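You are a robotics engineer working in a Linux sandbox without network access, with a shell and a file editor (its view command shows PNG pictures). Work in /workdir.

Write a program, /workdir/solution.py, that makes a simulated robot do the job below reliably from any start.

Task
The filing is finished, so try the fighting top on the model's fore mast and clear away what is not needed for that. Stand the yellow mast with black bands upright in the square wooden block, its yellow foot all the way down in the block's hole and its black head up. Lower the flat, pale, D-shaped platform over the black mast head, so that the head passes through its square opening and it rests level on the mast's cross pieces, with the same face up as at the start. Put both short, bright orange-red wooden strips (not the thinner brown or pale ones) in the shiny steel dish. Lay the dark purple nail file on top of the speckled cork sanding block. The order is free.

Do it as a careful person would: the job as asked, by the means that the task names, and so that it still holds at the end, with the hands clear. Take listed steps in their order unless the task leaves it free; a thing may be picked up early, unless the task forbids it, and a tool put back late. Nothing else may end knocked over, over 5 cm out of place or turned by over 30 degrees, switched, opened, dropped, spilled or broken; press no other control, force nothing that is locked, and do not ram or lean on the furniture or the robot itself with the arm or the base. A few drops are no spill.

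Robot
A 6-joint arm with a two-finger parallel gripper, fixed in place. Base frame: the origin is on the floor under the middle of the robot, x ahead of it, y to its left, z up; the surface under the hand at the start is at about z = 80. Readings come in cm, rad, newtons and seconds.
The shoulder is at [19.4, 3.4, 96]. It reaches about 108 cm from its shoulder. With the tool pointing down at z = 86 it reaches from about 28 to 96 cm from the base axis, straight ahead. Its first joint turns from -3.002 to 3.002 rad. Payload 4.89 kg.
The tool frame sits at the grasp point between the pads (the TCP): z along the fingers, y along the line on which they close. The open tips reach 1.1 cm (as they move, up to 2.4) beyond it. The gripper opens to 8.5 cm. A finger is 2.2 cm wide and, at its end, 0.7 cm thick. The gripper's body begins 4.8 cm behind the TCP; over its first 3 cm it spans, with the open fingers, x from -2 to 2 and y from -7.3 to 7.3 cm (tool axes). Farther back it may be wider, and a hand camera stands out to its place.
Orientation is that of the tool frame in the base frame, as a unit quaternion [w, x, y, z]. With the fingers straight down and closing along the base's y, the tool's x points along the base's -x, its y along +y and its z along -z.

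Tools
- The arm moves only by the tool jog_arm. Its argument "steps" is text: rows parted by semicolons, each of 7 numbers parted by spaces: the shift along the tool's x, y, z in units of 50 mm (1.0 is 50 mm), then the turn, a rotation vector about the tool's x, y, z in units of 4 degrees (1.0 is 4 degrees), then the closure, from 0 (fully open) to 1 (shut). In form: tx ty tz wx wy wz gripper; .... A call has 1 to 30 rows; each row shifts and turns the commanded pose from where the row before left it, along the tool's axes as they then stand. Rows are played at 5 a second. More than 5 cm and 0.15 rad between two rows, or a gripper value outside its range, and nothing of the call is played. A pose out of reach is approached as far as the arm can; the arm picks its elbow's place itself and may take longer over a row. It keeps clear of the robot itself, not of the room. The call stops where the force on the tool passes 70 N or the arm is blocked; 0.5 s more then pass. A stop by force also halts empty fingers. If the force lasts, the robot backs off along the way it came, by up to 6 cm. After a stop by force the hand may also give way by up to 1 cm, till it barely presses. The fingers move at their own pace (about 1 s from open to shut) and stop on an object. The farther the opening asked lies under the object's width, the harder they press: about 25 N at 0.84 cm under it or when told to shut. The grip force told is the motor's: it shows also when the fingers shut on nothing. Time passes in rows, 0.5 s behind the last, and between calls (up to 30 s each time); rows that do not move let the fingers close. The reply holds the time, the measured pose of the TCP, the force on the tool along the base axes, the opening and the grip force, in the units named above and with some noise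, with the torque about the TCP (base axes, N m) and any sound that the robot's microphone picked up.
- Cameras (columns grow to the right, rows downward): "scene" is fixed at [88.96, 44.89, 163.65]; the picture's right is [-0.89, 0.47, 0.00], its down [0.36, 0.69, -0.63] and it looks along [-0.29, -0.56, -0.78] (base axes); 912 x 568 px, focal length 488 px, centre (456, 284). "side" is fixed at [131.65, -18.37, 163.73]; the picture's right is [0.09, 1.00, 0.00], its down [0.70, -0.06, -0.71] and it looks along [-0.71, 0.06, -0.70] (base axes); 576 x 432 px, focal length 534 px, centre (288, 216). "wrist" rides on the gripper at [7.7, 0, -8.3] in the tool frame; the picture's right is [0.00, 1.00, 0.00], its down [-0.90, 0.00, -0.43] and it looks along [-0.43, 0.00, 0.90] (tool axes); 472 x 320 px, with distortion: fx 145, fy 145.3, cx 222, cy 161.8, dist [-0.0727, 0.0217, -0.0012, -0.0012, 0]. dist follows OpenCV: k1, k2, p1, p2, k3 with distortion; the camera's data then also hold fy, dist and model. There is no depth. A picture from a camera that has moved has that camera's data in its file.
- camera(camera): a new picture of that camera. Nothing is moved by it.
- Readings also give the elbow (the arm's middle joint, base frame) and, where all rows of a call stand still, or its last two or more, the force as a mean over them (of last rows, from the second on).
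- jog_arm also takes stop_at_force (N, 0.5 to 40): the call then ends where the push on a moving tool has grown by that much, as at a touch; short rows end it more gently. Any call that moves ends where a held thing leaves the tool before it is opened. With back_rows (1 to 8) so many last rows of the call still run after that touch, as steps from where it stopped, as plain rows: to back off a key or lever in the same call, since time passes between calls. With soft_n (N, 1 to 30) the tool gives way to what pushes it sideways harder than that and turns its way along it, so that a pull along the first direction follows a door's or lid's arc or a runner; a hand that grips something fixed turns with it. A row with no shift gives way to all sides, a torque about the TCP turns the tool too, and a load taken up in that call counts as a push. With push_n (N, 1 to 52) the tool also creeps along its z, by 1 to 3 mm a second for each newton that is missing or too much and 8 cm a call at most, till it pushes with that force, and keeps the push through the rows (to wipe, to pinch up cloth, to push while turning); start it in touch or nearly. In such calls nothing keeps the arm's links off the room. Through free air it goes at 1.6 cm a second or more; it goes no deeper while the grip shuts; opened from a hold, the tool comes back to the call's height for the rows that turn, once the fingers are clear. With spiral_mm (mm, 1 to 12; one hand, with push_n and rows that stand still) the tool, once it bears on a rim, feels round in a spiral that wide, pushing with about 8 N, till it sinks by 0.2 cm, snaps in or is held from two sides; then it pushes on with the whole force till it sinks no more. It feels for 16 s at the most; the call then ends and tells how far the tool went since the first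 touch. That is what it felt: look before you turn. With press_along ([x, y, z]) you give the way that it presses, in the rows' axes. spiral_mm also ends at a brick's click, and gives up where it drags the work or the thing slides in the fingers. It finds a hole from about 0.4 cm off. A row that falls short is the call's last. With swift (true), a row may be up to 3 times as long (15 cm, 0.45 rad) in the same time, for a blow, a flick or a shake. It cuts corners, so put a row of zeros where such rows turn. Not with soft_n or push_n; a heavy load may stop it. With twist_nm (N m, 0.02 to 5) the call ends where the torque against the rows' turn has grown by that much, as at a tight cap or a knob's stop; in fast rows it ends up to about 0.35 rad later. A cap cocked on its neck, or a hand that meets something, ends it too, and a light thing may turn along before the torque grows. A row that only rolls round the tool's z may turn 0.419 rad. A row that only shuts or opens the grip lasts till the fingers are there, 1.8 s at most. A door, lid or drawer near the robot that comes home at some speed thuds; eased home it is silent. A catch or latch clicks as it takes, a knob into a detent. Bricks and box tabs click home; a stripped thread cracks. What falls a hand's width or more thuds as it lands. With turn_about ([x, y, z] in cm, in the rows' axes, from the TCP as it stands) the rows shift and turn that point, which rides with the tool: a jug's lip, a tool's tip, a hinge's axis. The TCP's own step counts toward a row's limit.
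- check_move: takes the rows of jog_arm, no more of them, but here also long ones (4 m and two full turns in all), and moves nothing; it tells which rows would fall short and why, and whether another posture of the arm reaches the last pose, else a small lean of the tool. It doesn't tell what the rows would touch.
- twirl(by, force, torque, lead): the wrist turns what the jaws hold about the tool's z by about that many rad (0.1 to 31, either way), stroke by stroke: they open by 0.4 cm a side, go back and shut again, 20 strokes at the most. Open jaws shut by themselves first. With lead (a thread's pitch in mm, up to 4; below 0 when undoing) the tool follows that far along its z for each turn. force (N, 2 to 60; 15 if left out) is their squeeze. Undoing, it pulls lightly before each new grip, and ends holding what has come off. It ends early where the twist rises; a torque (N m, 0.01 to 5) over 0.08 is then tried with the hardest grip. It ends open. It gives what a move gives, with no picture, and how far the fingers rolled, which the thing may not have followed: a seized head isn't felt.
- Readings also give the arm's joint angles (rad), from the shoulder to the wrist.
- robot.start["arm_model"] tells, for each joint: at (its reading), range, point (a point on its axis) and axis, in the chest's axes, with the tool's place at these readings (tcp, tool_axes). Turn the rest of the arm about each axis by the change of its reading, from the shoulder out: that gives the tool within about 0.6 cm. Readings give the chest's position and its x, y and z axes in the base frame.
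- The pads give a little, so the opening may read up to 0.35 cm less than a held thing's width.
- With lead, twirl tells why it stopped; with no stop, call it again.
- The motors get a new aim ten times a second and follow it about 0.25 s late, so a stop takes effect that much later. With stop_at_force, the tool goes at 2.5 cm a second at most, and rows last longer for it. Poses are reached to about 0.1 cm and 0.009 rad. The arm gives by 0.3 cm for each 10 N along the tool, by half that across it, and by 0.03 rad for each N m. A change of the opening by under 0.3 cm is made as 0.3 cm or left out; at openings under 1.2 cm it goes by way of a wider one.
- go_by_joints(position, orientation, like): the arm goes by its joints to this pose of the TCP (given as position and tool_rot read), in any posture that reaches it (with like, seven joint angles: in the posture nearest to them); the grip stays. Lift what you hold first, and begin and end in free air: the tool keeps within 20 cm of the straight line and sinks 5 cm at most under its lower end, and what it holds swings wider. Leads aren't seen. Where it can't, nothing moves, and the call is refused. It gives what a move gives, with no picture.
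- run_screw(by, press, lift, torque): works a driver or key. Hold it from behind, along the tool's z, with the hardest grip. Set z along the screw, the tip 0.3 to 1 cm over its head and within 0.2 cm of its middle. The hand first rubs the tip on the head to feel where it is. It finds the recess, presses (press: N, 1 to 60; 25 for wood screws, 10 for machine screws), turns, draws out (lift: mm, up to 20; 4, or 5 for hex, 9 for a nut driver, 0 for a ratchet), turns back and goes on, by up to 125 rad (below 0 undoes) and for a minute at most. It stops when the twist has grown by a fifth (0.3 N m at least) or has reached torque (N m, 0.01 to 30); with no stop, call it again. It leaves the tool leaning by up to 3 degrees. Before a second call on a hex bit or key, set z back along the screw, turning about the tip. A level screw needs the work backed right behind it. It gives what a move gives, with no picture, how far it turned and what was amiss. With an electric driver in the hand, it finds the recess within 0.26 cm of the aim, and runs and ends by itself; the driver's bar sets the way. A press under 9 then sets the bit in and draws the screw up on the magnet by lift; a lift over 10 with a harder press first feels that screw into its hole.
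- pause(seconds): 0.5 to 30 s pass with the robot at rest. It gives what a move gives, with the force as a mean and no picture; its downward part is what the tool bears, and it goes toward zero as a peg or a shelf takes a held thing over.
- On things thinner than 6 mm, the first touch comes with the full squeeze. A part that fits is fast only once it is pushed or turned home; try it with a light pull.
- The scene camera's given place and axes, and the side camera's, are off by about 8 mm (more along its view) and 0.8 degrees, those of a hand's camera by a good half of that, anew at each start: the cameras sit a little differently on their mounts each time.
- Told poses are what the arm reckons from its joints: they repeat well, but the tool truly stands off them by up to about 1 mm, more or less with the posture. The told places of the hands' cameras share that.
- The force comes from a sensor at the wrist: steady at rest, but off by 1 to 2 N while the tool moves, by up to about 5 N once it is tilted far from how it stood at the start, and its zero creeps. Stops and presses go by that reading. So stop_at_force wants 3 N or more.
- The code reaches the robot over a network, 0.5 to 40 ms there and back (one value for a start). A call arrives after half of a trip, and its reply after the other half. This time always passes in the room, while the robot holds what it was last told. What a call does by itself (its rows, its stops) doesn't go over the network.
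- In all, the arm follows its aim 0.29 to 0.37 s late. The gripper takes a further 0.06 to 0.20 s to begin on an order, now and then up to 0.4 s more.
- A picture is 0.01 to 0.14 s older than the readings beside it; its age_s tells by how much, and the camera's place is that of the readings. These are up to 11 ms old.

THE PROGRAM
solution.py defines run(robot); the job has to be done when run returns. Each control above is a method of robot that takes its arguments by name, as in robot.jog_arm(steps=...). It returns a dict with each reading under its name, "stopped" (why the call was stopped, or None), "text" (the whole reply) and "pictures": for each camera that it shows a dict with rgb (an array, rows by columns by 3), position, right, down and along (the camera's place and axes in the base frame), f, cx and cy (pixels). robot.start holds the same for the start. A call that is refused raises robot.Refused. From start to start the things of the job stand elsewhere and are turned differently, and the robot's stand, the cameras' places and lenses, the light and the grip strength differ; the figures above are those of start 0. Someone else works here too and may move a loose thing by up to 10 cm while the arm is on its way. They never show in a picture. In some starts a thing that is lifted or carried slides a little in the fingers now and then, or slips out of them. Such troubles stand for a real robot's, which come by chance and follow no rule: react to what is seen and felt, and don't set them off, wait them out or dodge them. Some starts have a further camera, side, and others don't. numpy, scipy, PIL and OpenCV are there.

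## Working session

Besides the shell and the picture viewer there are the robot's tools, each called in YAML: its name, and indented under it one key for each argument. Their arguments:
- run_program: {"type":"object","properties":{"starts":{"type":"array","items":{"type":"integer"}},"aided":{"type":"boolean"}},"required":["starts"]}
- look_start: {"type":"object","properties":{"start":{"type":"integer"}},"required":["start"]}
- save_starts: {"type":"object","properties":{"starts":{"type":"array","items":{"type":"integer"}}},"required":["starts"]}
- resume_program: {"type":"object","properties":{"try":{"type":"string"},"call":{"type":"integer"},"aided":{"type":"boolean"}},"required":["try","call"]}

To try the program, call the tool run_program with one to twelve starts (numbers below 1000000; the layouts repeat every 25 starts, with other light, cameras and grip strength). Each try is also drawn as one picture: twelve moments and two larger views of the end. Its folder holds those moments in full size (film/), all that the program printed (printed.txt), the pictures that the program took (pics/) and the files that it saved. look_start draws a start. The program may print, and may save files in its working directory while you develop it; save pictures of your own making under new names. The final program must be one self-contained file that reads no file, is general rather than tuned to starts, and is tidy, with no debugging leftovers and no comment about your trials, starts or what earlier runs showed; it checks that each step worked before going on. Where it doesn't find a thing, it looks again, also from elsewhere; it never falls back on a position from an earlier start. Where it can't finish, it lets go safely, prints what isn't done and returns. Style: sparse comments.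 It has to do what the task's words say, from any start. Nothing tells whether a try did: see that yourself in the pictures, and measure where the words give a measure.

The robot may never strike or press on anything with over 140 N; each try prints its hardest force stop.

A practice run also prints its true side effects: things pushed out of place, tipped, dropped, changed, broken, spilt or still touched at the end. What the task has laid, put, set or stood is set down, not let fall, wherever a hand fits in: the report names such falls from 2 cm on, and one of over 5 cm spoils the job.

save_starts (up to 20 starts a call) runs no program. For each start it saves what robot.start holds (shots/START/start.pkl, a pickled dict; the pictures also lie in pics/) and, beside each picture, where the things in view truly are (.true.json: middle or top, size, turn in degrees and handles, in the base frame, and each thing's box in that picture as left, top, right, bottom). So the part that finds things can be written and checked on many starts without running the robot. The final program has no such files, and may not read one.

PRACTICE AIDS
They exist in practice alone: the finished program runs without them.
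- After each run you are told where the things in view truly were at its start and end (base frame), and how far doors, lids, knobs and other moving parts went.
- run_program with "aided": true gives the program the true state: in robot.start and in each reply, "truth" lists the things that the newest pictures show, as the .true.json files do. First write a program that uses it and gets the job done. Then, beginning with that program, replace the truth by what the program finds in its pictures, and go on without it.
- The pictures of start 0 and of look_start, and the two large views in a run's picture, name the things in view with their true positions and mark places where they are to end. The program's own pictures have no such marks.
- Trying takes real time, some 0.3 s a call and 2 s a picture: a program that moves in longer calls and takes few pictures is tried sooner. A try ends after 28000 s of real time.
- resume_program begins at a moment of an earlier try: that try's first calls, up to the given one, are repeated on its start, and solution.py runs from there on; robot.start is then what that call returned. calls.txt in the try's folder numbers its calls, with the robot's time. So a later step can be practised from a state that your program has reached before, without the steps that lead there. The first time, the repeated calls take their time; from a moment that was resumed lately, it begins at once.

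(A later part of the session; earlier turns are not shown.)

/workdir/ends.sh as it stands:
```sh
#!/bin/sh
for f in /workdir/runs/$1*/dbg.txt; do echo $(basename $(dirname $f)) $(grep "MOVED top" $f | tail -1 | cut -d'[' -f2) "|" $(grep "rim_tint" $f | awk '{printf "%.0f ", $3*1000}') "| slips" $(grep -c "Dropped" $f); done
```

run_program:
  starts: [82,83,84,85,86,87,88,89,100,104]
  aided: true

```text
start 82: the program ran to its end; ended at 368 s after 205 calls; force stops 0; side effects: none; picture: runs/033_start82/film.png
truly, at the start (base frame, cm): fore mast middle [61.7, -4.8, 81.8], turned 45.0 degrees; mast block socket top [42.4, -28.3, 80.8], turned -135.0 degrees; fighting top middle [80.9, -45.4, 80.5], turned -130.0 degrees; mast crosstrees top [55.0, -11.5, 82.6], turned 45.0 degrees; notched trestletree middle [53.5, -48.8, 80.5], turned -138.0 degrees; parts dish top [15.2, -45.6, 81.0], turned 97.0 degrees; notched trestletree middle [70.2, -50.6, 80.5], turned 25.0 degrees; nail file middle [79.9, -23.5, 80.5], turned -57.0 degrees; sanding block middle [74.4, 13.4, 81.5], turned -163.0 degrees; drill feed lever middle [45.4, -76.2, 102.1], turned to -0.0 degrees (shut 0.0, open 60.0); drill switch middle [48.4, -70.0, 97.7], turned to -12.0 degrees (shut -12.0, open 12.0); steel parts dish middle [15.2, -45.6, 81.5], turned 97.0 degrees; cotton rag middle [38.3, -59.3, 80.1], its own corners [[36.8, -50.1, 80.1], [36.8, -50.2, 80.3], [47.2, -61.0, 80.2], [47.2, -60.9, 80.1]], 52% lying open; serving bobbin middle [23.3, -79.9, 84.0], slid to 0.0 (shut 0.0, open 13.0); drill quill middle [49.5, -73.5, 95.1], slid to -0.0 (shut 0.0, open 3.0); fore yard middle [13.8, -76.0, 80.4], turned -134.0 degrees
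truly, at the end (base frame, cm): fore mast middle [42.4, -28.3, 95.5], turned -135.0 degrees; mast block socket top [42.4, -28.3, 80.8], turned -135.0 degrees; fighting top middle [42.3, -28.3, 105.2], turned -135.0 degrees; mast crosstrees top [42.4, -28.3, 105.0], turned -135.0 degrees; notched trestletree middle [14.0, -45.7, 81.1], turned 100.0 degrees; parts dish top [15.2, -45.6, 81.0], turned 97.0 degrees; notched trestletree middle [16.5, -45.2, 81.1], turned -80.0 degrees; nail file middle [74.5, 13.6, 83.2], turned 16.0 degrees; sanding block middle [74.4, 13.4, 81.5], turned -163.0 degrees; mast holding block middle [42.4, -28.3, 82.1], turned -135.0 degrees; walnut batten middle [69.2, -28.5, 80.4], turned -174.0 degrees; empty zip bag middle [69.1, -36.5, 80.4], its own corners [[72.8, -29.6, 80.4], [60.7, -35.3, 80.4], [64.6, -43.7, 80.4], [76.8, -37.9, 80.4]], 100% lying open; drill switch middle [48.4, -70.0, 97.7], turned to -12.0 degrees (shut -12.0, open 12.0)
truly, parts that move: drill feed lever turns from 0 (shut) to 60 (open) degrees: -0 at the start, -0 to -0 on the way, -0 at the end; drill switch turns from -12 (shut) to 12 (open) degrees: -12 at the start, -12 to -12 on the way, -12 at the end; serving bobbin slides from 0 (shut) to 130 (open) mm: 0 at the start, 0 to 0 on the way, 0 at the end; drill quill slides from 0 (shut) to 30 (open) mm: -0 at the start, -0 to -0 on the way, -0 at the end; drill chuck turns from 0 (shut) to 360 (open) degrees: 0 at the start, 0 to 0 on the way, 0 at the end; serving lay shaft turns from 0 (shut) to 360 (open) degrees: -0 at the start, -0 to -0 on the way, -0 at the end; serving crank turns from 0 (shut) to 360 (open) degrees: -0 at the start, -0 to -0 on the way, -0 at the end; sanding disc turns from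 0 (shut) to 360 (open) degrees: 0 at the start, 0 to 0 on the way, 0 at the end
Done.

start 83: the program ran to its end; ended at 351 s after 187 calls; force stops 0; side effects: none; picture: runs/033_start83/film.png
truly, at the start (base frame, cm): fore mast middle [61.7, -4.8, 81.8], turned 45.0 degrees; mast block socket top [42.4, -28.3, 80.8], turned -135.0 degrees; fighting top middle [76.2, -27.1, 80.5], turned -131.0 degrees; mast crosstrees top [55.0, -11.5, 82.6], turned 45.0 degrees; notched trestletree middle [70.2, -54.4, 80.5], turned 175.0 degrees; parts dish top [17.7, -56.4, 81.0], turned -110.0 degrees; notched trestletree middle [82.0, -41.4, 80.5], turned -151.0 degrees; nail file middle [79.9, -23.5, 80.5], turned -57.0 degrees; sanding block middle [80.3, 19.8, 81.5], turned 173.0 degrees; steel parts dish middle [17.7, -56.4, 81.5], turned -110.0 degrees; cotton rag middle [38.3, -59.3, 80.1], its own corners [[36.8, -50.1, 80.1], [36.8, -50.2, 80.3], [47.2, -61.0, 80.2], [47.2, -60.9, 80.1]], 52% lying open; drill switch middle [48.4, -70.0, 97.7], turned to -12.0 degrees (shut -12.0, open 12.0); mast holding block middle [42.4, -28.3, 82.1], turned -135.0 degrees; drill feed lever middle [45.4, -76.2, 102.1], turned to -0.0 degrees (shut 0.0, open 60.0); drill quill middle [49.5, -73.5, 95.1], slid to -0.0 (shut 0.0, open 3.0); serving bobbin middle [23.3, -79.9, 84.0], slid to 0.0 (shut 0.0, open 13.0)
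truly, at the end (base frame, cm): fore mast middle [42.4, -28.3, 95.5], turned -135.0 degrees; mast block socket top [42.4, -28.3, 80.8], turned -135.0 degrees; fighting top middle [42.1, -28.2, 105.2], turned -135.0 degrees; mast crosstrees top [42.4, -28.3, 105.0], turned -135.0 degrees; notched trestletree middle [18.7, -56.1, 81.1], turned 100.0 degrees; parts dish top [17.7, -56.4, 81.0], turned -110.0 degrees; notched trestletree middle [16.5, -56.5, 81.1], turned 100.0 degrees; nail file middle [80.2, 19.8, 83.2], turned -7.0 degrees; sanding block middle [80.3, 19.8, 81.5], turned 173.0 degrees; mast holding block middle [42.4, -28.3, 82.1], turned -135.0 degrees; walnut batten middle [69.2, -28.5, 80.4], turned -174.0 degrees; empty zip bag middle [69.1, -36.5, 80.4], its own corners [[72.8, -29.6, 80.4], [60.7, -35.3, 80.4], [64.6, -43.7, 80.4], [76.8, -37.9, 80.4]], 100% lying open; drill switch middle [48.4, -70.0, 97.7], turned to -12.0 degrees (shut -12.0, open 12.0)
truly, parts that move: drill switch turns from -12 (shut) to 12 (open) degrees: -12 at the start, -12 to -12 on the way, -12 at the end; drill feed lever turns from 0 (shut) to 60 (open) degrees: -0 at the start, -0 to -0 on the way, -0 at the end; drill quill slides from 0 (shut) to 30 (open) mm: -0 at the start, -0 to -0 on the way, -0 at the end; serving bobbin slides from 0 (shut) to 130 (open) mm: 0 at the start, 0 to 0 on the way, 0 at the end; drill chuck turns from 0 (shut) to 360 (open) degrees: 0 at the start, 0 to 0 on the way, 0 at the end; serving lay shaft turns from 0 (shut) to 360 (open) degrees: -0 at the start, -0 to -0 on the way, -0 at the end; serving crank turns from 0 (shut) to 360 (open) degrees: -0 at the start, -0 to -0 on the way, -0 at the end; sanding disc turns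 from 0 (shut) to 360 (open) degrees: 0 at the start, 0 to 0 on the way, 0 at the end
Done.

start 84: the program ran to its end; ended at 378 s after 202 calls; force stops 0; side effects: none; picture: runs/033_start84/film.png
truly, at the start (base frame, cm): fore mast middle [61.7, 2.3, 81.8], turned 45.0 degrees; mast block socket top [42.4, -21.2, 80.8], turned -135.0 degrees; fighting top middle [76.2, -20.0, 80.5], turned -131.0 degrees; mast crosstrees top [55.0, -4.4, 82.6], turned 45.0 degrees; notched trestletree middle [70.9, -39.6, 80.5], turned 83.0 degrees; parts dish top [25.2, -36.9, 81.0], turned 35.0 degrees; notched trestletree middle [70.2, -13.9, 80.5], turned -20.0 degrees; nail file middle [80.0, -16.4, 80.5], turned -57.0 degrees; sanding block middle [85.9, 23.1, 81.5], turned -4.0 degrees; drill switch middle [48.4, -62.9, 97.7], turned to -12.0 degrees (shut -12.0, open 12.0); mast holding block middle [42.4, -21.2, 82.1], turned -135.0 degrees; empty zip bag middle [69.1, -29.4, 80.4], its own corners [[72.8, -22.5, 80.4], [60.7, -28.2, 80.4], [64.6, -36.6, 80.4], [76.8, -30.9, 80.4]], 100% lying open; drill quill middle [49.5, -66.5, 95.1], slid to -0.0 (shut 0.0, open 3.0); cotton rag middle [38.3, -52.2, 80.1], its own corners [[36.8, -43.0, 80.1], [36.8, -43.2, 80.3], [47.2, -53.9, 80.2], [47.2, -53.8, 80.1]], 52% lying open; drill feed lever middle [45.4, -69.1, 102.1], turned to -0.0 degrees (shut 0.0, open 60.0); drill chuck middle [49.5, -66.5, 89.9], turned to 0.0 degrees (shut 0.0, open 360.0)
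truly, at the end (base frame, cm): fore mast middle [42.4, -21.2, 95.5], turned -135.0 degrees; mast block socket top [42.4, -21.2, 80.8], turned -135.0 degrees; fighting top middle [42.3, -21.1, 105.2], turned -135.0 degrees; mast crosstrees top [42.4, -21.2, 105.0], turned -135.0 degrees; notched trestletree middle [26.2, -36.2, 81.1], turned 120.0 degrees; parts dish top [25.1, -36.9, 81.0], turned 35.0 degrees; notched trestletree middle [23.7, -37.0, 81.1], turned -59.0 degrees; nail file middle [86.1, 23.1, 83.2], turned -4.0 degrees; sanding block middle [85.9, 23.1, 81.5], turned -4.0 degrees; mast holding block middle [42.4, -21.2, 82.1], turned -135.0 degrees; walnut batten middle [69.2, -21.4, 80.4], turned -174.0 degrees; empty zip bag middle [69.1, -29.4, 80.4], its own corners [[72.8, -22.5, 80.4], [60.7, -28.2, 80.4], [64.6, -36.6, 80.4], [76.8, -30.9, 80.4]], 100% lying open; steel parts dish middle [25.1, -36.9, 81.5], turned 35.0 degrees; drill switch middle [48.4, -62.9, 97.7], turned to -12.0 degrees (shut -12.0, open 12.0)
truly, parts that move: drill switch turns from -12 (shut) to 12 (open) degrees: -12 at the start, -12 to -12 on the way, -12 at the end; drill quill slides from 0 (shut) to 30 (open) mm: -0 at the start, -0 to -0 on the way, -0 at the end; drill feed lever turns from 0 (shut) to 60 (open) degrees: -0 at the start, -0 to -0 on the way, -0 at the end; drill chuck turns from 0 (shut) to 360 (open) degrees: 0 at the start, 0 to 0 on the way, 0 at the end; serving bobbin slides from 0 (shut) to 130 (open) mm: 0 at the start, 0 to 0 on the way, 0 at the end
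Done.

start 85: the program ran to its end; ended at 356 s after 191 calls; force stops 0; side effects: none; picture: runs/033_start85/film.png
truly, at the start (base frame, cm): fore mast middle [65.2, -1.3, 81.8], turned 45.0 degrees; mast block socket top [46.0, -24.7, 80.8], turned -135.0 degrees; fighting top middle [83.2, -38.9, 80.5], turned 170.0 degrees; mast crosstrees top [58.5, -7.9, 82.6], turned 45.0 degrees; notched trestletree middle [62.2, -44.9, 80.5], turned 27.0 degrees; parts dish top [21.0, -42.2, 81.0], turned 110.0 degrees; notched trestletree middle [71.4, -17.4, 80.5], turned 11.0 degrees; nail file middle [83.5, -20.0, 80.5], turned -57.0 degrees; sanding block middle [93.1, 21.5, 81.5], turned 77.0 degrees; mast holding block middle [46.0, -24.7, 82.1], turned -135.0 degrees; steel parts dish middle [21.0, -42.2, 81.5], turned 110.0 degrees; cotton rag middle [41.9, -55.7, 80.1], its own corners [[40.3, -46.5, 80.1], [40.3, -46.7, 80.3], [50.7, -57.5, 80.2], [50.8, -57.3, 80.1]], 52% lying open; drill switch middle [51.9, -66.5, 97.7], turned to -12.0 degrees (shut -12.0, open 12.0); drill feed lever middle [49.0, -72.6, 102.1], turned to -0.0 degrees (shut 0.0, open 60.0); drill quill middle [53.0, -70.0, 95.1], slid to -0.0 (shut 0.0, open 3.0); drill chuck middle [53.0, -70.0, 89.9], turned to 0.0 degrees (shut 0.0, open 360.0)
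truly, at the end (base frame, cm): fore mast middle [46.0, -24.7, 95.5], turned -135.0 degrees; mast block socket top [46.0, -24.7, 80.8], turned -135.0 degrees; fighting top middle [46.0, -24.8, 105.2], turned -135.0 degrees; mast crosstrees top [46.0, -24.7, 105.0], turned -135.0 degrees; notched trestletree middle [22.2, -41.9, 81.1], turned -70.0 degrees; parts dish top [21.0, -42.2, 81.0], turned 110.0 degrees; notched trestletree middle [19.9, -42.7, 81.1], turned -70.0 degrees; nail file middle [93.2, 21.3, 83.2], turned -103.0 degrees; sanding block middle [93.1, 21.5, 81.5], turned 77.0 degrees; mast holding block middle [46.0, -24.7, 82.1], turned -135.0 degrees; walnut batten middle [72.7, -25.0, 80.4], turned -174.0 degrees; empty zip bag middle [72.6, -32.9, 80.4], its own corners [[76.4, -26.0, 80.4], [64.2, -31.8, 80.4], [68.1, -40.1, 80.4], [80.3, -34.4, 80.4]], 100% lying open; drill switch middle [51.9, -66.5, 97.7], turned to -12.0 degrees (shut -12.0, open 12.0)
truly, parts that move: drill switch turns from -12 (shut) to 12 (open) degrees: -12 at the start, -12 to -12 on the way, -12 at the end; drill feed lever turns from 0 (shut) to 60 (open) degrees: -0 at the start, -0 to -0 on the way, -0 at the end; drill quill slides from 0 (shut) to 30 (open) mm: -0 at the start, -0 to -0 on the way, -0 at the end; drill chuck turns from 0 (shut) to 360 (open) degrees: 0 at the start, 0 to 0 on the way, 0 at the end; serving lay shaft turns from 0 (shut) to 360 (open) degrees: -0 at the start, -0 to -0 on the way, -0 at the end; serving crank turns from 0 (shut) to 360 (open) degrees: -0 at the start, -0 to -0 on the way, -0 at the end; serving bobbin slides from 0 (shut) to 130 (open) mm: 0 at the start, 0 to 0 on the way, 0 at the end
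Done.

start 86: the program ran to its end; ended at 377 s after 204 calls; force stops 0; side effects: none; picture: runs/033_start86/film.png
truly, at the start (base frame, cm): fore mast middle [65.2, -1.3, 81.8], turned 45.0 degrees; mast block socket top [46.0, -24.7, 80.8], turned -135.0 degrees; fighting top middle [79.7, -23.6, 80.5], turned -131.0 degrees; mast crosstrees top [58.5, -8.0, 82.6], turned 45.0 degrees; notched trestletree middle [85.3, -38.2, 80.5], turned -120.0 degrees; parts dish top [19.0, -40.1, 81.0], turned -89.0 degrees; notched trestletree middle [69.5, -45.6, 80.5], turned 9.0 degrees; nail file middle [83.5, -20.0, 80.5], turned -57.0 degrees; sanding block middle [89.4, 23.8, 81.5], turned -160.0 degrees
truly, at the end (base frame, cm): fore mast middle [46.0, -24.7, 95.5], turned -135.0 degrees; mast block socket top [46.0, -24.7, 80.8], turned -135.0 degrees; fighting top middle [45.5, -24.3, 105.2], turned 45.0 degrees; mast crosstrees top [46.0, -24.7, 105.0], turned -135.0 degrees; notched trestletree middle [20.1, -39.5, 81.1], turned 110.0 degrees; parts dish top [19.0, -40.1, 81.0], turned -89.0 degrees; notched trestletree middle [18.0, -40.6, 81.1], turned -70.0 degrees; nail file middle [89.4, 24.2, 83.2], turned -160.0 degrees; sanding block middle [89.5, 23.8, 81.5], turned -160.0 degrees; mast holding block middle [46.0, -24.7, 82.1], turned -135.0 degrees; walnut batten middle [72.7, -25.0, 80.4], turned -174.0 degrees; empty zip bag middle [72.6, -32.9, 80.4], its own corners [[76.4, -26.0, 80.4], [64.2, -31.8, 80.4], [68.1, -40.1, 80.4], [80.3, -34.4, 80.4]], 100% lying open; drill switch middle [51.9, -66.5, 97.7], turned to -12.0 degrees (shut -12.0, open 12.0)
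truly, parts that move: drill switch turns from -12 (shut) to 12 (open) degrees: -12 at the start, -12 to -12 on the way, -12 at the end; drill quill slides from 0 (shut) to 30 (open) mm: -0 at the start, -0 to -0 on the way, -0 at the end; drill feed lever turns from 0 (shut) to 60 (open) degrees: -0 at the start, -0 to -0 on the way, -0 at the end; drill chuck turns from 0 (shut) to 360 (open) degrees: 0 at the start, 0 to 0 on the way, 0 at the end; serving lay shaft turns from 0 (shut) to 360 (open) degrees: -0 at the start, -0 to -0 on the way, -0 at the end; serving crank turns from 0 (shut) to 360 (open) degrees: -0 at the start, -0 to -0 on the way, -0 at the end; vice knob turns from 0 (shut) to 2160 (open) degrees: 0 at the start, 0 to 0 on the way, 0 at the end; serving bobbin slides from 0 (shut) to 130 (open) mm: 0 at the start, 0 to 0 on the way, 0 at the end
Done.

start 87: the program ran to its end; ended at 337 s after 183 calls; force stops 0; side effects: none; picture: runs/033_start87/film.png
truly, at the start (base frame, cm): fore mast middle [61.7, -4.8, 81.8], turned 45.0 degrees; mast block socket top [42.4, -28.3, 80.8], turned -135.0 degrees; fighting top middle [77.2, -26.9, 80.5], turned 34.0 degrees; mast crosstrees top [55.0, -11.5, 82.6], turned 45.0 degrees; notched trestletree middle [66.5, -48.9, 80.5], turned 119.0 degrees; parts dish top [21.0, -51.1, 81.0], turned -144.0 degrees; notched trestletree middle [74.4, -45.7, 80.5], turned 178.0 degrees; nail file middle [79.9, -23.5, 80.5], turned -57.0 degrees; sanding block middle [89.6, 12.8, 81.5], turned 160.0 degrees
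truly, at the end (base frame, cm): fore mast middle [42.4, -28.3, 95.5], turned -135.0 degrees; mast block socket top [42.4, -28.3, 80.8], turned -135.0 degrees; fighting top middle [42.3, -28.2, 105.2], turned 46.0 degrees; mast crosstrees top [42.4, -28.3, 105.0], turned -135.0 degrees; notched trestletree middle [20.0, -51.5, 81.1], turned 110.0 degrees; parts dish top [21.0, -51.1, 81.0], turned -144.0 degrees; notched trestletree middle [22.1, -50.6, 81.1], turned 110.0 degrees; nail file middle [89.7, 12.7, 83.2], turned -20.0 degrees; sanding block middle [89.6, 12.8, 81.5], turned 160.0 degrees; mast holding block middle [42.4, -28.3, 82.1], turned -135.0 degrees; walnut batten middle [69.2, -28.5, 80.4], turned -174.0 degrees; empty zip bag middle [69.1, -36.5, 80.4], its own corners [[72.8, -29.6, 80.4], [60.7, -35.3, 80.4], [64.6, -43.7, 80.4], [76.8, -37.9, 80.4]], 100% lying open; drill switch middle [48.4, -70.0, 97.7], turned to -12.0 degrees (shut -12.0, open 12.0)
truly, parts that move: drill switch turns from -12 (shut) to 12 (open) degrees: -12 at the start, -12 to -12 on the way, -12 at the end; drill quill slides from 0 (shut) to 30 (open) mm: -0 at the start, -0 to -0 on the way, -0 at the end; drill feed lever turns from 0 (shut) to 60 (open) degrees: -0 at the start, -0 to -0 on the way, -0 at the end; drill chuck turns from 0 (shut) to 360 (open) degrees: 0 at the start, 0 to 0 on the way, 0 at the end; serving lay shaft turns from 0 (shut) to 360 (open) degrees: -0 at the start, -0 to -0 on the way, -0 at the end; serving crank turns from 0 (shut) to 360 (open) degrees: -0 at the start, -0 to -0 on the way, -0 at the end; sanding disc turns from 0 (shut) to 360 (open) degrees: 0 at the start, 0 to 0 on the way, 0 at the end; serving bobbin slides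 from 0 (shut) to 130 (open) mm: 0 at the start, 0 to 0 on the way, 0 at the end
Done.

start 88: the program ran to its end; ended at 406 s after 229 calls; force stops 0; side effects: none; picture: runs/033_start88/film.png
truly, at the start (base frame, cm): fore mast middle [54.6, -4.8, 81.8], turned 45.0 degrees; mast block socket top [35.4, -28.3, 80.8], turned -135.0 degrees; fighting top middle [69.1, -27.1, 80.5], turned -131.0 degrees; mast crosstrees top [47.9, -11.5, 82.6], turned 45.0 degrees; notched trestletree middle [50.7, -54.4, 80.5], turned 69.0 degrees; parts dish top [23.1, -45.5, 81.0], turned 12.0 degrees; notched trestletree middle [66.7, -46.3, 80.5], turned 29.0 degrees; nail file middle [72.9, -23.5, 80.5], turned -57.0 degrees; sanding block middle [71.5, 11.7, 81.5], turned -114.0 degrees; pin vice middle [71.6, -16.3, 81.0], turned -67.0 degrees; glue tube cap middle [74.8, -15.2, 81.0], turned 174.0 degrees; glue tube middle [74.6, -17.1, 80.7], turned 174.0 degrees; marker cap middle [80.0, -12.6, 80.7], turned 111.0 degrees; steel rule middle [80.0, -13.4, 80.3], turned 106.0 degrees; black bottle cap middle [75.3, -22.2, 80.7], turned -135.0 degrees; walnut batten middle [62.1, -28.5, 80.4], turned -174.0 degrees
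truly, at the end (base frame, cm): fore mast middle [35.4, -28.3, 95.5], turned -135.0 degrees; mast block socket top [35.4, -28.3, 80.8], turned -135.0 degrees; fighting top middle [35.0, -28.4, 105.2], turned -136.0 degrees; mast crosstrees top [35.4, -28.3, 105.0], turned -135.0 degrees; notched trestletree middle [24.1, -44.7, 81.1], turned 110.0 degrees; parts dish top [23.1, -45.5, 81.0], turned 12.0 degrees; notched trestletree middle [22.0, -45.7, 81.1], turned -70.0 degrees; nail file middle [71.4, 12.1, 83.2], turned 65.0 degrees; sanding block middle [71.5, 11.7, 81.5], turned -114.0 degrees; mast holding block middle [35.4, -28.3, 82.1], turned -135.0 degrees; steel parts dish middle [23.1, -45.5, 81.5], turned 12.0 degrees; walnut batten middle [62.1, -28.5, 80.4], turned -174.0 degrees; empty zip bag middle [62.0, -36.5, 80.4], its own corners [[65.8, -29.6, 80.4], [53.6, -35.3, 80.4], [57.5, -43.7, 80.4], [69.7, -37.9, 80.4]], 100% lying open
truly, parts that move: drill quill slides from 0 (shut) to 30 (open) mm: -0 at the start, -0 to -0 on the way, -0 at the end; serving bobbin slides from 0 (shut) to 130 (open) mm: 0 at the start, 0 to 0 on the way, 0 at the end; serving lay shaft turns from 0 (shut) to 360 (open) degrees: -0 at the start, -0 to -0 on the way, -0 at the end; serving crank turns from 0 (shut) to 360 (open) degrees: -0 at the start, -0 to -0 on the way, -0 at the end; drill switch turns from -12 (shut) to 12 (open) degrees: -12 at the start, -12 to -12 on the way, -12 at the end
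Done.

start 89: the program ran to its end; ended at 321 s after 174 calls; force stops 0; side effects: none; picture: runs/033_start89/film.png
truly, at the start (base frame, cm): fore mast middle [58.1, -1.3, 81.8], turned 45.0 degrees; mast block socket top [38.9, -24.7, 80.8], turned -135.0 degrees; fighting top middle [74.8, -43.3, 80.5], turned -70.0 degrees; mast crosstrees top [51.4, -7.9, 82.6], turned 45.0 degrees; notched trestletree middle [58.8, -48.1, 80.5], turned -42.0 degrees; parts dish top [18.5, -49.2, 81.0], turned 16.0 degrees; notched trestletree middle [70.9, -24.0, 80.5], turned 125.0 degrees; nail file middle [76.4, -20.0, 80.5], turned -57.0 degrees; sanding block middle [77.8, 8.5, 81.5], turned 1.0 degrees; pin vice middle [75.1, -12.7, 81.0], turned -67.0 degrees
truly, at the end (base frame, cm): fore mast middle [38.9, -24.7, 95.5], turned -135.0 degrees; fighting top middle [38.8, -24.8, 105.2], turned -135.0 degrees; mast crosstrees top [38.9, -24.7, 105.0], turned -135.0 degrees; notched trestletree middle [19.4, -48.4, 81.1], turned -60.0 degrees; parts dish top [18.5, -49.2, 81.0], turned 16.0 degrees; notched trestletree middle [17.5, -49.9, 81.1], turned 130.0 degrees; nail file middle [77.9, 8.5, 83.2], turned 1.0 degrees; sanding block middle [77.8, 8.5, 81.5], turned 1.0 degrees; mast holding block middle [38.9, -24.7, 82.1], turned -135.0 degrees; walnut batten middle [65.7, -25.0, 80.4], turned -174.0 degrees; empty zip bag middle [65.5, -32.9, 80.4], its own corners [[69.3, -26.0, 80.4], [57.1, -31.8, 80.4], [61.1, -40.1, 80.4], [73.2, -34.4, 80.4]], 100% lying open; drill switch middle [44.8, -66.5, 97.7], turned to -12.0 degrees (shut -12.0, open 12.0)
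truly, parts that move: drill switch turns from -12 (shut) to 12 (open) degrees: -12 at the start, -12 to -12 on the way, -12 at the end; drill quill slides from 0 (shut) to 30 (open) mm: -0 at the start, -0 to -0 on the way, -0 at the end; drill feed lever turns from 0 (shut) to 60 (open) degrees: -0 at the start, -0 to -0 on the way, -0 at the end; drill chuck turns from 0 (shut) to 360 (open) degrees: 0 at the start, 0 to 0 on the way, 0 at the end; serving bobbin slides from 0 (shut) to 130 (open) mm: 0 at the start, 0 to 0 on the way, 0 at the end; serving lay shaft turns from 0 (shut) to 360 (open) degrees: -0 at the start, -0 to -0 on the way, -0 at the end; serving crank turns from 0 (shut) to 360 (open) degrees: -0 at the start, -0 to -0 on the way, -0 at the end
Done.

start 100: the program ran to its end; ended at 358 s after 196 calls; force stops 0; side effects: none; picture: runs/033_start100/film.png
truly, at the start (base frame, cm): fore mast middle [61.7, -4.8, 81.8], turned 45.0 degrees; mast block socket top [42.4, -28.3, 80.8], turned -135.0 degrees; fighting top middle [77.9, -46.0, 80.5], turned -72.0 degrees; mast crosstrees top [55.0, -11.5, 82.6], turned 45.0 degrees; notched trestletree middle [59.5, -48.6, 80.5], turned 111.0 degrees; parts dish top [24.3, -40.9, 81.0], turned -17.0 degrees; notched trestletree middle [64.3, -47.5, 80.5], turned -95.0 degrees; nail file middle [79.9, -23.5, 80.5], turned -57.0 degrees; sanding block middle [86.6, 16.2, 81.5], turned 33.0 degrees; pin vice middle [78.6, -16.3, 81.0], turned -67.0 degrees; glue tube cap middle [81.8, -15.2, 81.0], turned 174.0 degrees; glue tube middle [81.6, -17.1, 80.7], turned 174.0 degrees; mast holding block middle [42.4, -28.3, 82.1], turned -135.0 degrees
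truly, at the end (base frame, cm): fore mast middle [42.4, -28.3, 95.5], turned -135.0 degrees; mast block socket top [42.4, -28.3, 80.8], turned -135.0 degrees; fighting top middle [42.4, -28.1, 105.2], turned 45.0 degrees; mast crosstrees top [42.4, -28.3, 105.0], turned -135.0 degrees; notched trestletree middle [23.1, -40.9, 81.1], turned 110.0 degrees; parts dish top [24.3, -40.9, 81.0], turned -16.0 degrees; notched trestletree middle [25.5, -40.3, 81.1], turned -70.0 degrees; nail file middle [86.9, 16.4, 83.2], turned 31.0 degrees; sanding block middle [86.6, 16.2, 81.5], turned 33.0 degrees; mast holding block middle [42.4, -28.3, 82.1], turned -135.0 degrees; steel parts dish middle [24.3, -40.9, 81.5], turned -16.0 degrees; walnut batten middle [69.2, -28.5, 80.4], turned -174.0 degrees; empty zip bag middle [69.1, -36.5, 80.4], its own corners [[72.8, -29.6, 80.4], [60.7, -35.3, 80.4], [64.6, -43.7, 80.4], [76.8, -37.9, 80.4]], 100% lying open; drill switch middle [48.4, -70.0, 97.7], turned to -12.0 degrees (shut -12.0, open 12.0)
truly, parts that move: drill switch turns from -12 (shut) to 12 (open) degrees: -12 at the start, -12 to -12 on the way, -12 at the end; drill quill slides from 0 (shut) to 30 (open) mm: -0 at the start, -0 to -0 on the way, -0 at the end; drill chuck turns from 0 (shut) to 360 (open) degrees: 0 at the start, 0 to 0 on the way, 0 at the end; serving lay shaft turns from 0 (shut) to 360 (open) degrees: -0 at the start, -0 to -0 on the way, -0 at the end; vice knob turns from 0 (shut) to 2160 (open) degrees: 0 at the start, 0 to 0 on the way, 0 at the end; serving bobbin slides from 0 (shut) to 130 (open) mm: 0 at the start, 0 to 0 on the way, 0 at the end
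Done.

start 104: the program ran to its end; ended at 1006 s after 607 calls; force stops 0; side effects: none; picture: runs/033_start104/film.png
truly, at the start (base frame, cm): fore mast middle [58.1, -1.3, 81.8], turned 45.0 degrees; mast block socket top [38.9, -24.7, 80.8], turned -135.0 degrees; fighting top middle [72.7, -23.5, 80.5], turned -131.0 degrees; mast crosstrees top [51.4, -7.9, 82.6], turned 45.0 degrees; notched trestletree middle [57.5, -53.2, 80.5], turned 83.0 degrees; parts dish top [23.6, -25.9, 81.0], turned -47.0 degrees; notched trestletree middle [79.8, -36.5, 80.5], turned 101.0 degrees; nail file middle [76.4, -20.0, 80.5], turned -57.0 degrees; sanding block middle [83.0, 10.5, 81.5], turned 47.0 degrees; pin vice middle [75.1, -12.7, 81.0], turned -67.0 degrees; walnut batten middle [65.7, -25.0, 80.4], turned -174.0 degrees; mast holding block middle [38.9, -24.7, 82.1], turned -135.0 degrees; glue tube cap middle [78.3, -11.7, 81.0], turned 174.0 degrees; glue tube middle [78.1, -13.6, 80.7], turned 174.0 degrees; black bottle cap middle [78.8, -18.6, 80.7], turned -135.0 degrees; empty zip bag middle [65.5, -32.9, 80.4], its own corners [[69.3, -26.0, 80.4], [57.1, -31.8, 80.4], [61.1, -40.1, 80.4], [73.2, -34.4, 80.4]], 100% lying open
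truly, at the end (base frame, cm): fore mast middle [38.9, -24.8, 95.5], turned -135.0 degrees; mast block socket top [38.9, -24.8, 80.8], turned -135.0 degrees; fighting top middle [38.6, -25.0, 105.2], turned -134.0 degrees; mast crosstrees top [38.9, -24.8, 105.0], turned -135.0 degrees; notched trestletree middle [24.4, -25.2, 81.1], turned 120.0 degrees; parts dish top [23.6, -25.9, 81.0], turned -47.0 degrees; notched trestletree middle [22.4, -26.5, 81.1], turned 120.0 degrees; nail file middle [83.2, 11.0, 83.2], turned 46.0 degrees; sanding block middle [82.8, 10.6, 81.5], turned 47.0 degrees; mast holding block middle [38.9, -24.8, 82.1], turned -135.0 degrees; steel parts dish middle [23.6, -25.9, 81.5], turned -47.0 degrees; walnut batten middle [65.7, -25.0, 80.4], turned -174.0 degrees; empty zip bag middle [65.5, -33.0, 80.4], its own corners [[69.3, -26.1, 80.4], [57.1, -31.8, 80.4], [61.1, -40.2, 80.4], [73.3, -34.4, 80.4]], 100% lying open; drill switch middle [44.8, -66.5, 97.7], turned to -12.0 degrees (shut -12.0, open 12.0)
truly, parts that move: drill switch turns from -12 (shut) to 12 (open) degrees: -12 at the start, -12 to -12 on the way, -12 at the end; drill quill slides from 0 (shut) to 30 (open) mm: -0 at the start, -0 to -0 on the way, -0 at the end; drill feed lever turns from 0 (shut) to 60 (open) degrees: -0 at the start, -0 to -0 on the way, -0 at the end; drill chuck turns from 0 (shut) to 360 (open) degrees: 0 at the start, 0 to 0 on the way, 0 at the end
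Done.
```

```bash
cd /workdir && N=14 python3 notable.py 033 | grep -v "inspect strip None\|> put_back\|> park" | cut -c1-140; ./ends.sh 033
```

```text
033_start82 END t 368.3 calls 205 cpu 22 cal 0.013 probes 1 park 1 Fmax 5 low {'inspstrip': 0.73}
033_start83 END t 350.8 calls 187 cpu 21 cal 0.010 probes 1 park 0 Fmax 5 low {}
     #44 [sweep #41] !! inspect Blocked no room for the arm
033_start84 END t 377.9 calls 202 cpu 22 cal 0.008 probes 2 park 0 Fmax 4 low {'confcork': 0.69}
     #112 [grip mast] !! come_to_block Dropped it slipped out of the fingers
     #116 [stand_mast #115] ~MOVED mast [64.9 -5.3 81.8] 63.0 85
     #137 ~held mast err [-0.77 -0.    0.21] tilt 7 yaw -135.0
     #140 ~held mast err [-0.73  0.01  0.19] tilt 7 yaw -135.0
033_start85 END t 355.6 calls 191 cpu 21 cal 0.018 probes 1 park 1 Fmax 4 low {}
033_start86 END t 377.0 calls 204 cpu 22 cal 0.018 probes 1 park 1 Fmax 3 low {}
     #24 [grip strip] !! confirm Trouble the orange strip is not where it was
033_start87 END t 336.6 calls 183 cpu 21 cal 0.008 probes 1 park 0 Fmax 7 low {}
     #48 [grip strip] !! confirm Trouble the orange strip is not where it was
033_start88 END t 405.7 calls 229 cpu 23 cal 0.015 probes 2 park 0 Fmax 4 low {'confcork': 0.68}
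     #85 ~held file err [-0.33  0.05  0.55] tilt 5 yaw 65.0
     #88 [set_down #86] !! set_down Dropped it slipped out of the fingers
     #92 [lay_file #91] ~MOVED file [70.8 12.4 83.2] 64.0 0
     #115 [set_down #108] ~MOVED file [71.4 12.1 83.2] 65.0 0
     #174 [grip top] !! fit_top Dropped it slipped out of the fingers
     #179 [put_back #177] ~MOVED top [ 56.1 -14.   80.2] -171.0 0
033_start89 END t 320.8 calls 174 cpu 21 cal 0.012 probes 1 park 0 Fmax 6 low {}
033_start100 END t 357.6 calls 196 cpu 20 cal 0.011 probes 3 park 1 Fmax 5 low {}
033_start104 END t 1006.3 calls 607 cpu 30 cal 0.011 probes 55 park 0 Fmax 9 low {'confstrip': 0.7, 'confdish': 0.7, 'insptop': 0.72}
     #32 [grip strip] !! clear_strip Dropped it slipped out of the fingers
     #58 [set_down #51] ~MOVED strip [ 22.4 -26.5  81.1] 120.0 0
     #101 ~held file err [-0.12  0.02  0.59] tilt 4 yaw 46.0
     #104 [set_down #102] !! set_down Dropped it slipped out of the fingers
     #108 [lay_file #107] ~MOVED file [82.3 11.6 83.2] 48.0 0
     #124 ~held file err [-0.52 -0.08  0.11] tilt 0 yaw 47.0
     #151 [grip mast] !! come_to_block Dropped it slipped out of the fingers
     #155 [stand_mast #154] ~MOVED mast [ 61.6 -11.7  81.9] 134.0 85
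     #292 [put_back #286] !! stand_mast Trouble the mast's foot did not find the hole
     #434 [put_back #428] !! stand_mast Trouble the mast's foot did not find the hole
     #456 ~held mast err [-2.1   0.02  4.67] tilt 37 yaw -173.0
033_start100 42.4 -28.1 105.2] 45.0 0 | | slips 0
033_start104 38.6 -25. 105.2] -134.0 0 | 13 22 22 1 19 20 | slips 5
033_start82 42.3 -28.3 105.2] -135.0 0 | | slips 0
033_start83 42.1 -28.2 105.2] -135.0 0 | | slips 0
033_start84 42.3 -21.1 105.2] -135.0 0 | | slips 1
033_start85 46. -24.8 105.2] -135.0 0 | | slips 0
033_start86 45.5 -24.3 105.2] 45.0 0 | | slips 0
033_start87 42.3 -28.2 105.2] 46.0 0 | | slips 0
033_start88 35. -28.4 105.2] -136.0 0 | 19 27 21 | slips 2
033_start89 38.8 -24.8 105.2] -135.0 0 | | slips 0
```

```bash
cd /workdir && cat build.sh && wc -l src/*.py && cat src/a_head.py src/b_arm.py
```

```text
#!/bin/sh
cd /workdir
if [ "$1" = final ]; then cat src/[a-z]_*.py > solution.py; else (cat src/[a-z]_*.py; echo; echo "CHAOS=${1:-None}; SEED=${2:-0}"; cat dev.py) > solution.py; fi
python3 -m py_compile solution.py && wc -l solution.py
  107 src/a_head.py
  243 src/b_arm.py
  465 src/c_see.py
  270 src/d_scout.py
  568 src/e_job.py
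 1653 total
"""Clear the strips and the nail file away, stand the fore mast in its block and fit the fighting top.

Lengths are in cm and angles in rad, in the base frame unless a name says otherwise.
"""
import itertools
from collections import namedtuple
from contextlib import suppress

import cv2
import numpy as np
from scipy.ndimage import gaussian_filter, map_coordinates
from scipy.optimize import least_squares
from scipy.spatial.transform import Rotation

UP = np.array([0.0, 0.0, 1.0])

JAW = 8.5
TIP_REACH = ([0.0, 1.3, 2.6, 4.3, 6.0, 7.3, 8.5], [2.40, 2.41, 2.38, 2.21, 1.87, 1.52, 1.09])
PAD_HALF = 1.1
FINGER = 0.7
POST = -1.87  # the first joint's angle at which the arm comes to the post on its stand
CRUISE = 7.5
HOVER = 2.5
ROOM = 3.0
PRELOAD = 0.12

BENCH = 80.0
WOOD = np.array([0.26, -0.33, 5.0])
MAT = (59, 45)
MAT_THICK = 0.3
STRIP = (5.4, 0.5)
FILE = (17.8, 1.9)
TOP = (5.7, 7.4)
CORK = (11.0, 6.2, 3.0)
DISH = (5.15, 2.9)
DISH_FLOOR = 1.0
BLOCK = (7.6, 4.2)
HOLE = (1.18, 3.4)
MAST_LENGTH = 29.5
MAST_RADIUS = 0.54
MAST_BANDS = 6.2 + 2.4 * np.arange(7)
MAST_TREES = 24.2
MAST_GRIP = 7.4
MAST_TILT = np.radians(4.9)
MAST_ANGLE = np.pi / 4


class Trouble(Exception):
    """A step did not work; it may be tried again."""


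class Blocked(Trouble):
    """The arm has no clear way to a pose, and has not moved."""


class Missing(Trouble):
    """A thing was not found anywhere."""


class Dropped(Trouble):
    """What was carried left the fingers near a place."""

    def __init__(self, place):
        super().__init__("it slipped out of the fingers")
        self.place = place


def rot(v):
    return cv2.Rodrigues(np.asarray(v, float))[0]


def rotvec(R):
    return Rotation.from_matrix(R).as_rotvec()


def unit(v):
    return np.asarray(v, float) / np.linalg.norm(v)


def heading(yaw):
    return np.array([np.cos(yaw), np.sin(yaw), 0.0])


def bearing(v):
    return np.arctan2(v[1], v[0])


def wrap(angle, period=2 * np.pi):
    return (angle + period / 2) % period - period / 2


def at_height(p, z):
    return np.array([p[0], p[1], z], float)


def apart(a, b):
    return np.hypot(a[0] - b[0], a[1] - b[1])


def facing(yaw, pitch=0.0):
    """Fingers down with the camera toward yaw, then swung toward the camera's side by pitch."""
    return np.c_[heading(yaw), heading(yaw - np.pi / 2), -UP] @ rot([0, pitch, 0])


def tip_reach(width):
    return float(np.interp(width, *TIP_REACH))


class Model:
    """Kinematics and a capsule outline of the arm."""

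    def __init__(self, start):
        model = start["arm_model"]
        origin = np.array(start["chest position"], float)
        self.used = [i for i, axis in enumerate(model["axis"]) if np.linalg.norm(axis) > 0.5]
        self.zero, self.limits, points, self.axes = (
            np.array(model[key], float)[self.used] for key in ("at", "range", "point", "axis"))
        self.limits[0, 0] = max(self.limits[0, 0], POST)
        self.points = points + origin
        self.tcp = np.array(model["tcp"], float) + origin
        self.tool = Rotation.from_matrix(np.array(model["tool_axes"], float).T).as_matrix()
        self.base = self.points[0]

    def forward(self, q):
        R, t, points, axes = np.eye(3), np.zeros(3), [], []
        for point, axis, angle in zip(self.points, self.axes, q - self.zero):
            points.append(R @ point + t)
            axes.append(R @ axis)
            turn = rot(axis * angle)
            t, R = t + R @ (point - turn @ point), R @ turn
        return R @ self.tcp + t, R @ self.tool, np.array(points), np.array(axes)

    def slack(self, q):
        """How far the joints keep from the margins of their ranges, and the wrist from lining up."""
        low = q - self.limits[:, 0] - (0.05, 0.05, 0.15, 0.05, 0.05, 0.08)
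        return min(low.min(), (self.limits[:, 1] - 0.06 - q).min(), abs(np.sin(q[4])) - 0.25)

    def inverse(self, p, R, q, give=0.0):
        """Joint angles for a pose, followed on from q; None where they'd pass a margin by more than give."""
        for _ in range(25):
            here, turn, points, axes = self.forward(q)
            error = np.r_[p - here, 30 * cv2.Rodrigues(R @ turn.T)[0].ravel()]
            if error @ error < 4e-4:
                return q if self.slack(q) > -give else None
            J = np.r_[np.cross(axes, here - points).T, 30 * axes.T]
            step = np.linalg.solve(J.T @ J + 0.3 * np.eye(6), J.T @ error)
            q = q + step * min(1.0, 0.4 / np.abs(step).max())
        return None

    def links(self, q):
        """The arm's links as capsules: (end, end, radius)."""
        _, _, P, A = self.forward(q)
        elbow = P[2] + A[1] * ((P[1] - P[2]) @ A[1])
        return [(P[0] - 18 * UP, P[0], 8.0), (P[0], P[1], 7.0), (P[1], elbow, 5.5), (elbow, P[2], 6.0),
                (P[2], P[3], 4.0), (P[3] - 1.5 * A[3], P[4], 4.2), (P[4] + 1.5 * A[4], P[4] - 10 * A[4], 4.2)]


def hand_at(p, R, width):
    """The hand's body, camera, knuckles and fingers as capsules."""
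    y = width / 2 + 0.6
    hand = [((0, 0, -25.5), (0, 0, -9), 4.2), ((0, 0, -12), (7.7, 0, -9.5), 2.8),
            ((0, -5.2, -5), (0, 5.2, -5), 2.2), ((0, y, -3), (0, y, 1.1), 1.3), ((0, -y, -3), (0, -y, 1.1), 1.3)]
    return [(p + R @ a, p + R @ b, r) for a, b, r in hand]


def gap(points, capsules):
    """The least distance between points and capsules."""
    a, b, r = (np.array(part)[:, None] for part in zip(*capsules))
    along = np.clip(((points - a) * (b - a)).sum(-1) / ((b - a) ** 2).sum(-1), 0, 1)
    return (np.linalg.norm(points - a - along[..., None] * (b - a), axis=-1) - r).min()


class Arm:
    """Moves the tool. (p, R) is the commanded pose, (true_p, true_R) the measured one."""

    def __init__(self, robot):
        self.robot = robot
        self.model = Model(robot.start)
        self.closure = 0.0
        self.load = None
        self.gripped = 0.0
        self.obstacle = None
        self.machines = None
        self.read(robot.start)
        self.p, self.R = self.true_p, self.true_R

    def read(self, reply):
        self.true_p = np.array(reply["position"], float)
        self.true_R = Rotation.from_quat(np.roll(reply["tool_rot"], -1)).as_matrix()
        self.q = np.array(reply["joint angles"], float)[self.model.used]
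        self.width = reply["grip_width"]
        self.force = np.array(reply["contact_force"], float)

    def split(self, p, R):
        """A tool orientation as a lean and a yaw; the yaw is counted so that the wrist stays in range."""
        axis = np.cross(-UP, R[:, 2])
        lean = axis * np.arccos(np.clip(-R[2, 2], -1, 1)) / max(np.linalg.norm(axis), 1e-9)
        out = p - 24 * R[:, 2] - self.model.base
        middle = bearing(out) - np.arcsin(min(1, 13.3 / np.hypot(*out[:2]))) + np.pi
        return lean, middle + wrap(bearing(rot(-lean) @ R[:, 0]) - middle)

    def line(self, start, end, step=4.0, ease=False):
        """Poses from start (left out) to end."""
        (lean0, yaw0), (lean1, yaw1) = self.split(*start), self.split(*end)
        turn = np.hypot(np.linalg.norm(lean1 - lean0), yaw1 - yaw0)
        count = max(1, int(np.ceil(max(np.linalg.norm(end[0] - start[0]) / step, turn / 0.12))))
        shares = np.ones(count)
        if ease and count > 1:
            shares = np.r_[0.35, 0.7, np.ones(count - 2), 0.7, 0.35]
        return [(start[0] + t * (end[0] - start[0]), rot(lean0 + t * (lean1 - lean0)) @ facing(yaw0 + t * (yaw1 - yaw0)))
                for t in np.cumsum(shares) / shares.sum()]

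    def posture(self, p, R):
        out = p - self.model.base
        q1 = bearing(out) - np.arcsin(min(1, 13.3 / np.hypot(*out[:2])))
        return self.model.inverse(p, R, np.array([q1, 0.4, 1.6, 2.0, np.pi / 2, q1 + np.pi - self.split(p, R)[1]]))

    def room(self, p, R, q=None, obstacle=None):
        """How far arm, hand and load keep from each other, the machines and the standing mast; -inf out of reach."""
        q = self.posture(p, R) if q is None else q
        if q is None:
            return -np.inf
        obstacle = self.obstacle if obstacle is None else obstacle
        links, hand = self.model.links(q), hand_at(p, R, JAW)
        room = gap(np.array([hand[1][1], p]), links[:5]) - 3
        if self.load is not None:
            load = p + self.load.points @ R.T
            room = min(room, gap(load, links))
            hand += [(point, point + 0.01, 0.5) for point in load]
        return min([room] + [gap(points, links + hand) - 0.5 for points in (obstacle, self.machines) if points is not None])

    def hang(self, R):
        """How far the hand and its load reach below the TCP."""
        points = [(PAD_HALF, 0, 2.4), (-PAD_HALF, 0, 2.4), (10.5, 0, -7.5)]
        points = np.array(points if self.load is None else points + list(self.load.points))
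        return -(points @ R[2]).min()

    def within_reach(self, p, R):
        inward = unit(at_height(self.model.base - p, 0))
        spots = (p + inward * shift for shift in (0, 1, 2, 3.5, 5, 7, 10, 14, 18, -2, -4))
        return next((spot for spot in spots if self.posture(spot, R) is not None), p)

    def routes(self, p, R):
        """Ways to a pose as lists of corners: up, across and down, the low ones first."""
        start = (self.p, self.R)
        low = BENCH + CRUISE + max(self.hang(turn) for _, turn in [start] + self.line(start, (p, R), 50))
        heights = [low, low + 8, low + 16]
        if self.obstacle is not None:
            heights.append(low - BENCH - CRUISE + self.obstacle[:, 2].max() + 4)
        for swing, height in itertools.product((0, 0.35, -0.35), heights):
            if swing and self.obstacle is None:
                return
            corners = []
            for spot, turn in (start, (p, R)):
                raised = at_height(spot, max(spot[2], height))
                if spot[2] < low - 3:
                    corners.append((at_height(spot, spot[2] + 2.5), turn))
                corners.append((self.within_reach(raised, turn), turn))
                if spot is p and spot[2] < low - 3:
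                    corners[-2:] = corners[:-3:-1]
                if spot is not p and swing:
                    aside = self.model.base + rot(swing * UP) @ (at_height(raised, height) - self.model.base)
                    corners.append((self.within_reach(aside, turn), turn))
            yield corners + [(p, R)]

    def travel(self, p, R):
        """Go to a pose by the first way on which everything keeps clear."""
        best, most = None, -np.inf
        wanted = min(ROOM, self.room(self.p, self.R, self.q) - 0.2, self.room(p, R) - 0.2)
        for corners in self.routes(p, R):
            poses, q, room = [], self.q, np.inf
            for corner in corners:
                last = poses[-1] if poses else (self.p, self.R)
                if np.linalg.norm(corner[0] - last[0]) > 0.01 or np.abs(corner[1] - last[1]).max() > 1e-3:
                    poses += self.line(last, corner, ease=True)
            for pose in poses:
                q = self.model.inverse(*pose, q, 0.12 * (self.model.slack(q) < 0.01))
                room = -np.inf if q is None else min(room, self.room(*pose, q))
                if room <= most:
                    break
            if room > most:
                best, most = poses, room
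            if most >= wanted:
                break
        if best is None or most < min(1.0, wanted):
            raise Blocked("no clear way for the arm")
        self.play(best + [(p, R)])

    def reach(self, poses):
        """Go to the first of the poses that has room and a clear way; returns its number."""
        for number, (p, R) in enumerate(poses):
            if self.room(p, R) >= ROOM:
                with suppress(Blocked):
                    self.travel(p, R)
                    return number
        raise Blocked("no room for the arm")

    def play(self, poses, guard=None):
        """Run through the poses, one a row. Returns True where the guard ended it at a touch."""
        for first in range(0, len(poses), 30):
            part, rows, (p, R) = poses[first:first + 30], [], (self.p, self.R)
            for next_p, next_R in part:
                row = np.r_[R.T @ (next_p - p) / 5, np.degrees(rotvec(R.T @ next_R)) / 4, self.closure]
                rows.append(" ".join(f"{value:.6f}" for value in row))
                p, R = next_p, next_R
            options = {"stop_at_force": guard} if guard else {}
            reply = self.robot.jog_arm(steps="; ".join(rows), **options)
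            self.read(reply)
            why = reply["stopped"]
            emptied = "left the tool" in (why or "")
            lost = self.load is not None and (emptied or self.width < max(0.55 * self.gripped, self.gripped - 0.9))
            if why and guard and "as was asked" in why and not lost:
                way = unit(p - self.p)
                self.p, self.R = self.p + way * ((self.true_p - self.p) @ way), R
                return True
            astray = max(np.linalg.norm(self.true_p - p), 20 * np.linalg.norm(rotvec(R.T @ self.true_R)))
            settled = first + 30 >= len(poses) and np.linalg.norm(self.force) < 4
            if not why and (astray > 2.5 or "out of reach" in reply["text"]):
                why = "it fell short"
            self.p, self.R = (self.true_p, self.true_R) if why or (astray > 0.4 and settled) else (p, R)
            if lost:
                self.load = None
                row = np.argmin([np.linalg.norm(spot - self.true_p) for spot, _ in part])
                raise Dropped(part[max(row - 2, 0)][0])
            if emptied:
                return self.move(*poses[-1], guard=guard)
            if why or np.linalg.norm(self.force) > 15:
                raise Trouble(f"the arm was stopped ({why})")
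        return False

    def move(self, p, R=None, step=3.0, guard=None):
        """A straight move."""
        end = (np.asarray(p, float), self.R if R is None else R)
        return self.play(self.line((self.p, self.R), end, step, ease=not guard) + [end], guard)

    def lower(self, z, guard=3.0, slow=0.8):
        """Go straight down to z, gently over the last part. Returns True at a touch."""
        if self.p[2] > z + slow + 0.2 and self.move(at_height(self.p, z + slow), step=0.4, guard=guard + 1):
            return True
        return self.move(at_height(self.p, z), step=0.1, guard=guard)

    def open_to(self, width):
        self.closure = float(np.clip(1 - width / JAW, 0, 1))
        self.load = None
        self.play([(self.p, self.R)])

    def shut(self):
        self.closure = 1.0
        self.play([(self.p, self.R)] * 2)
```

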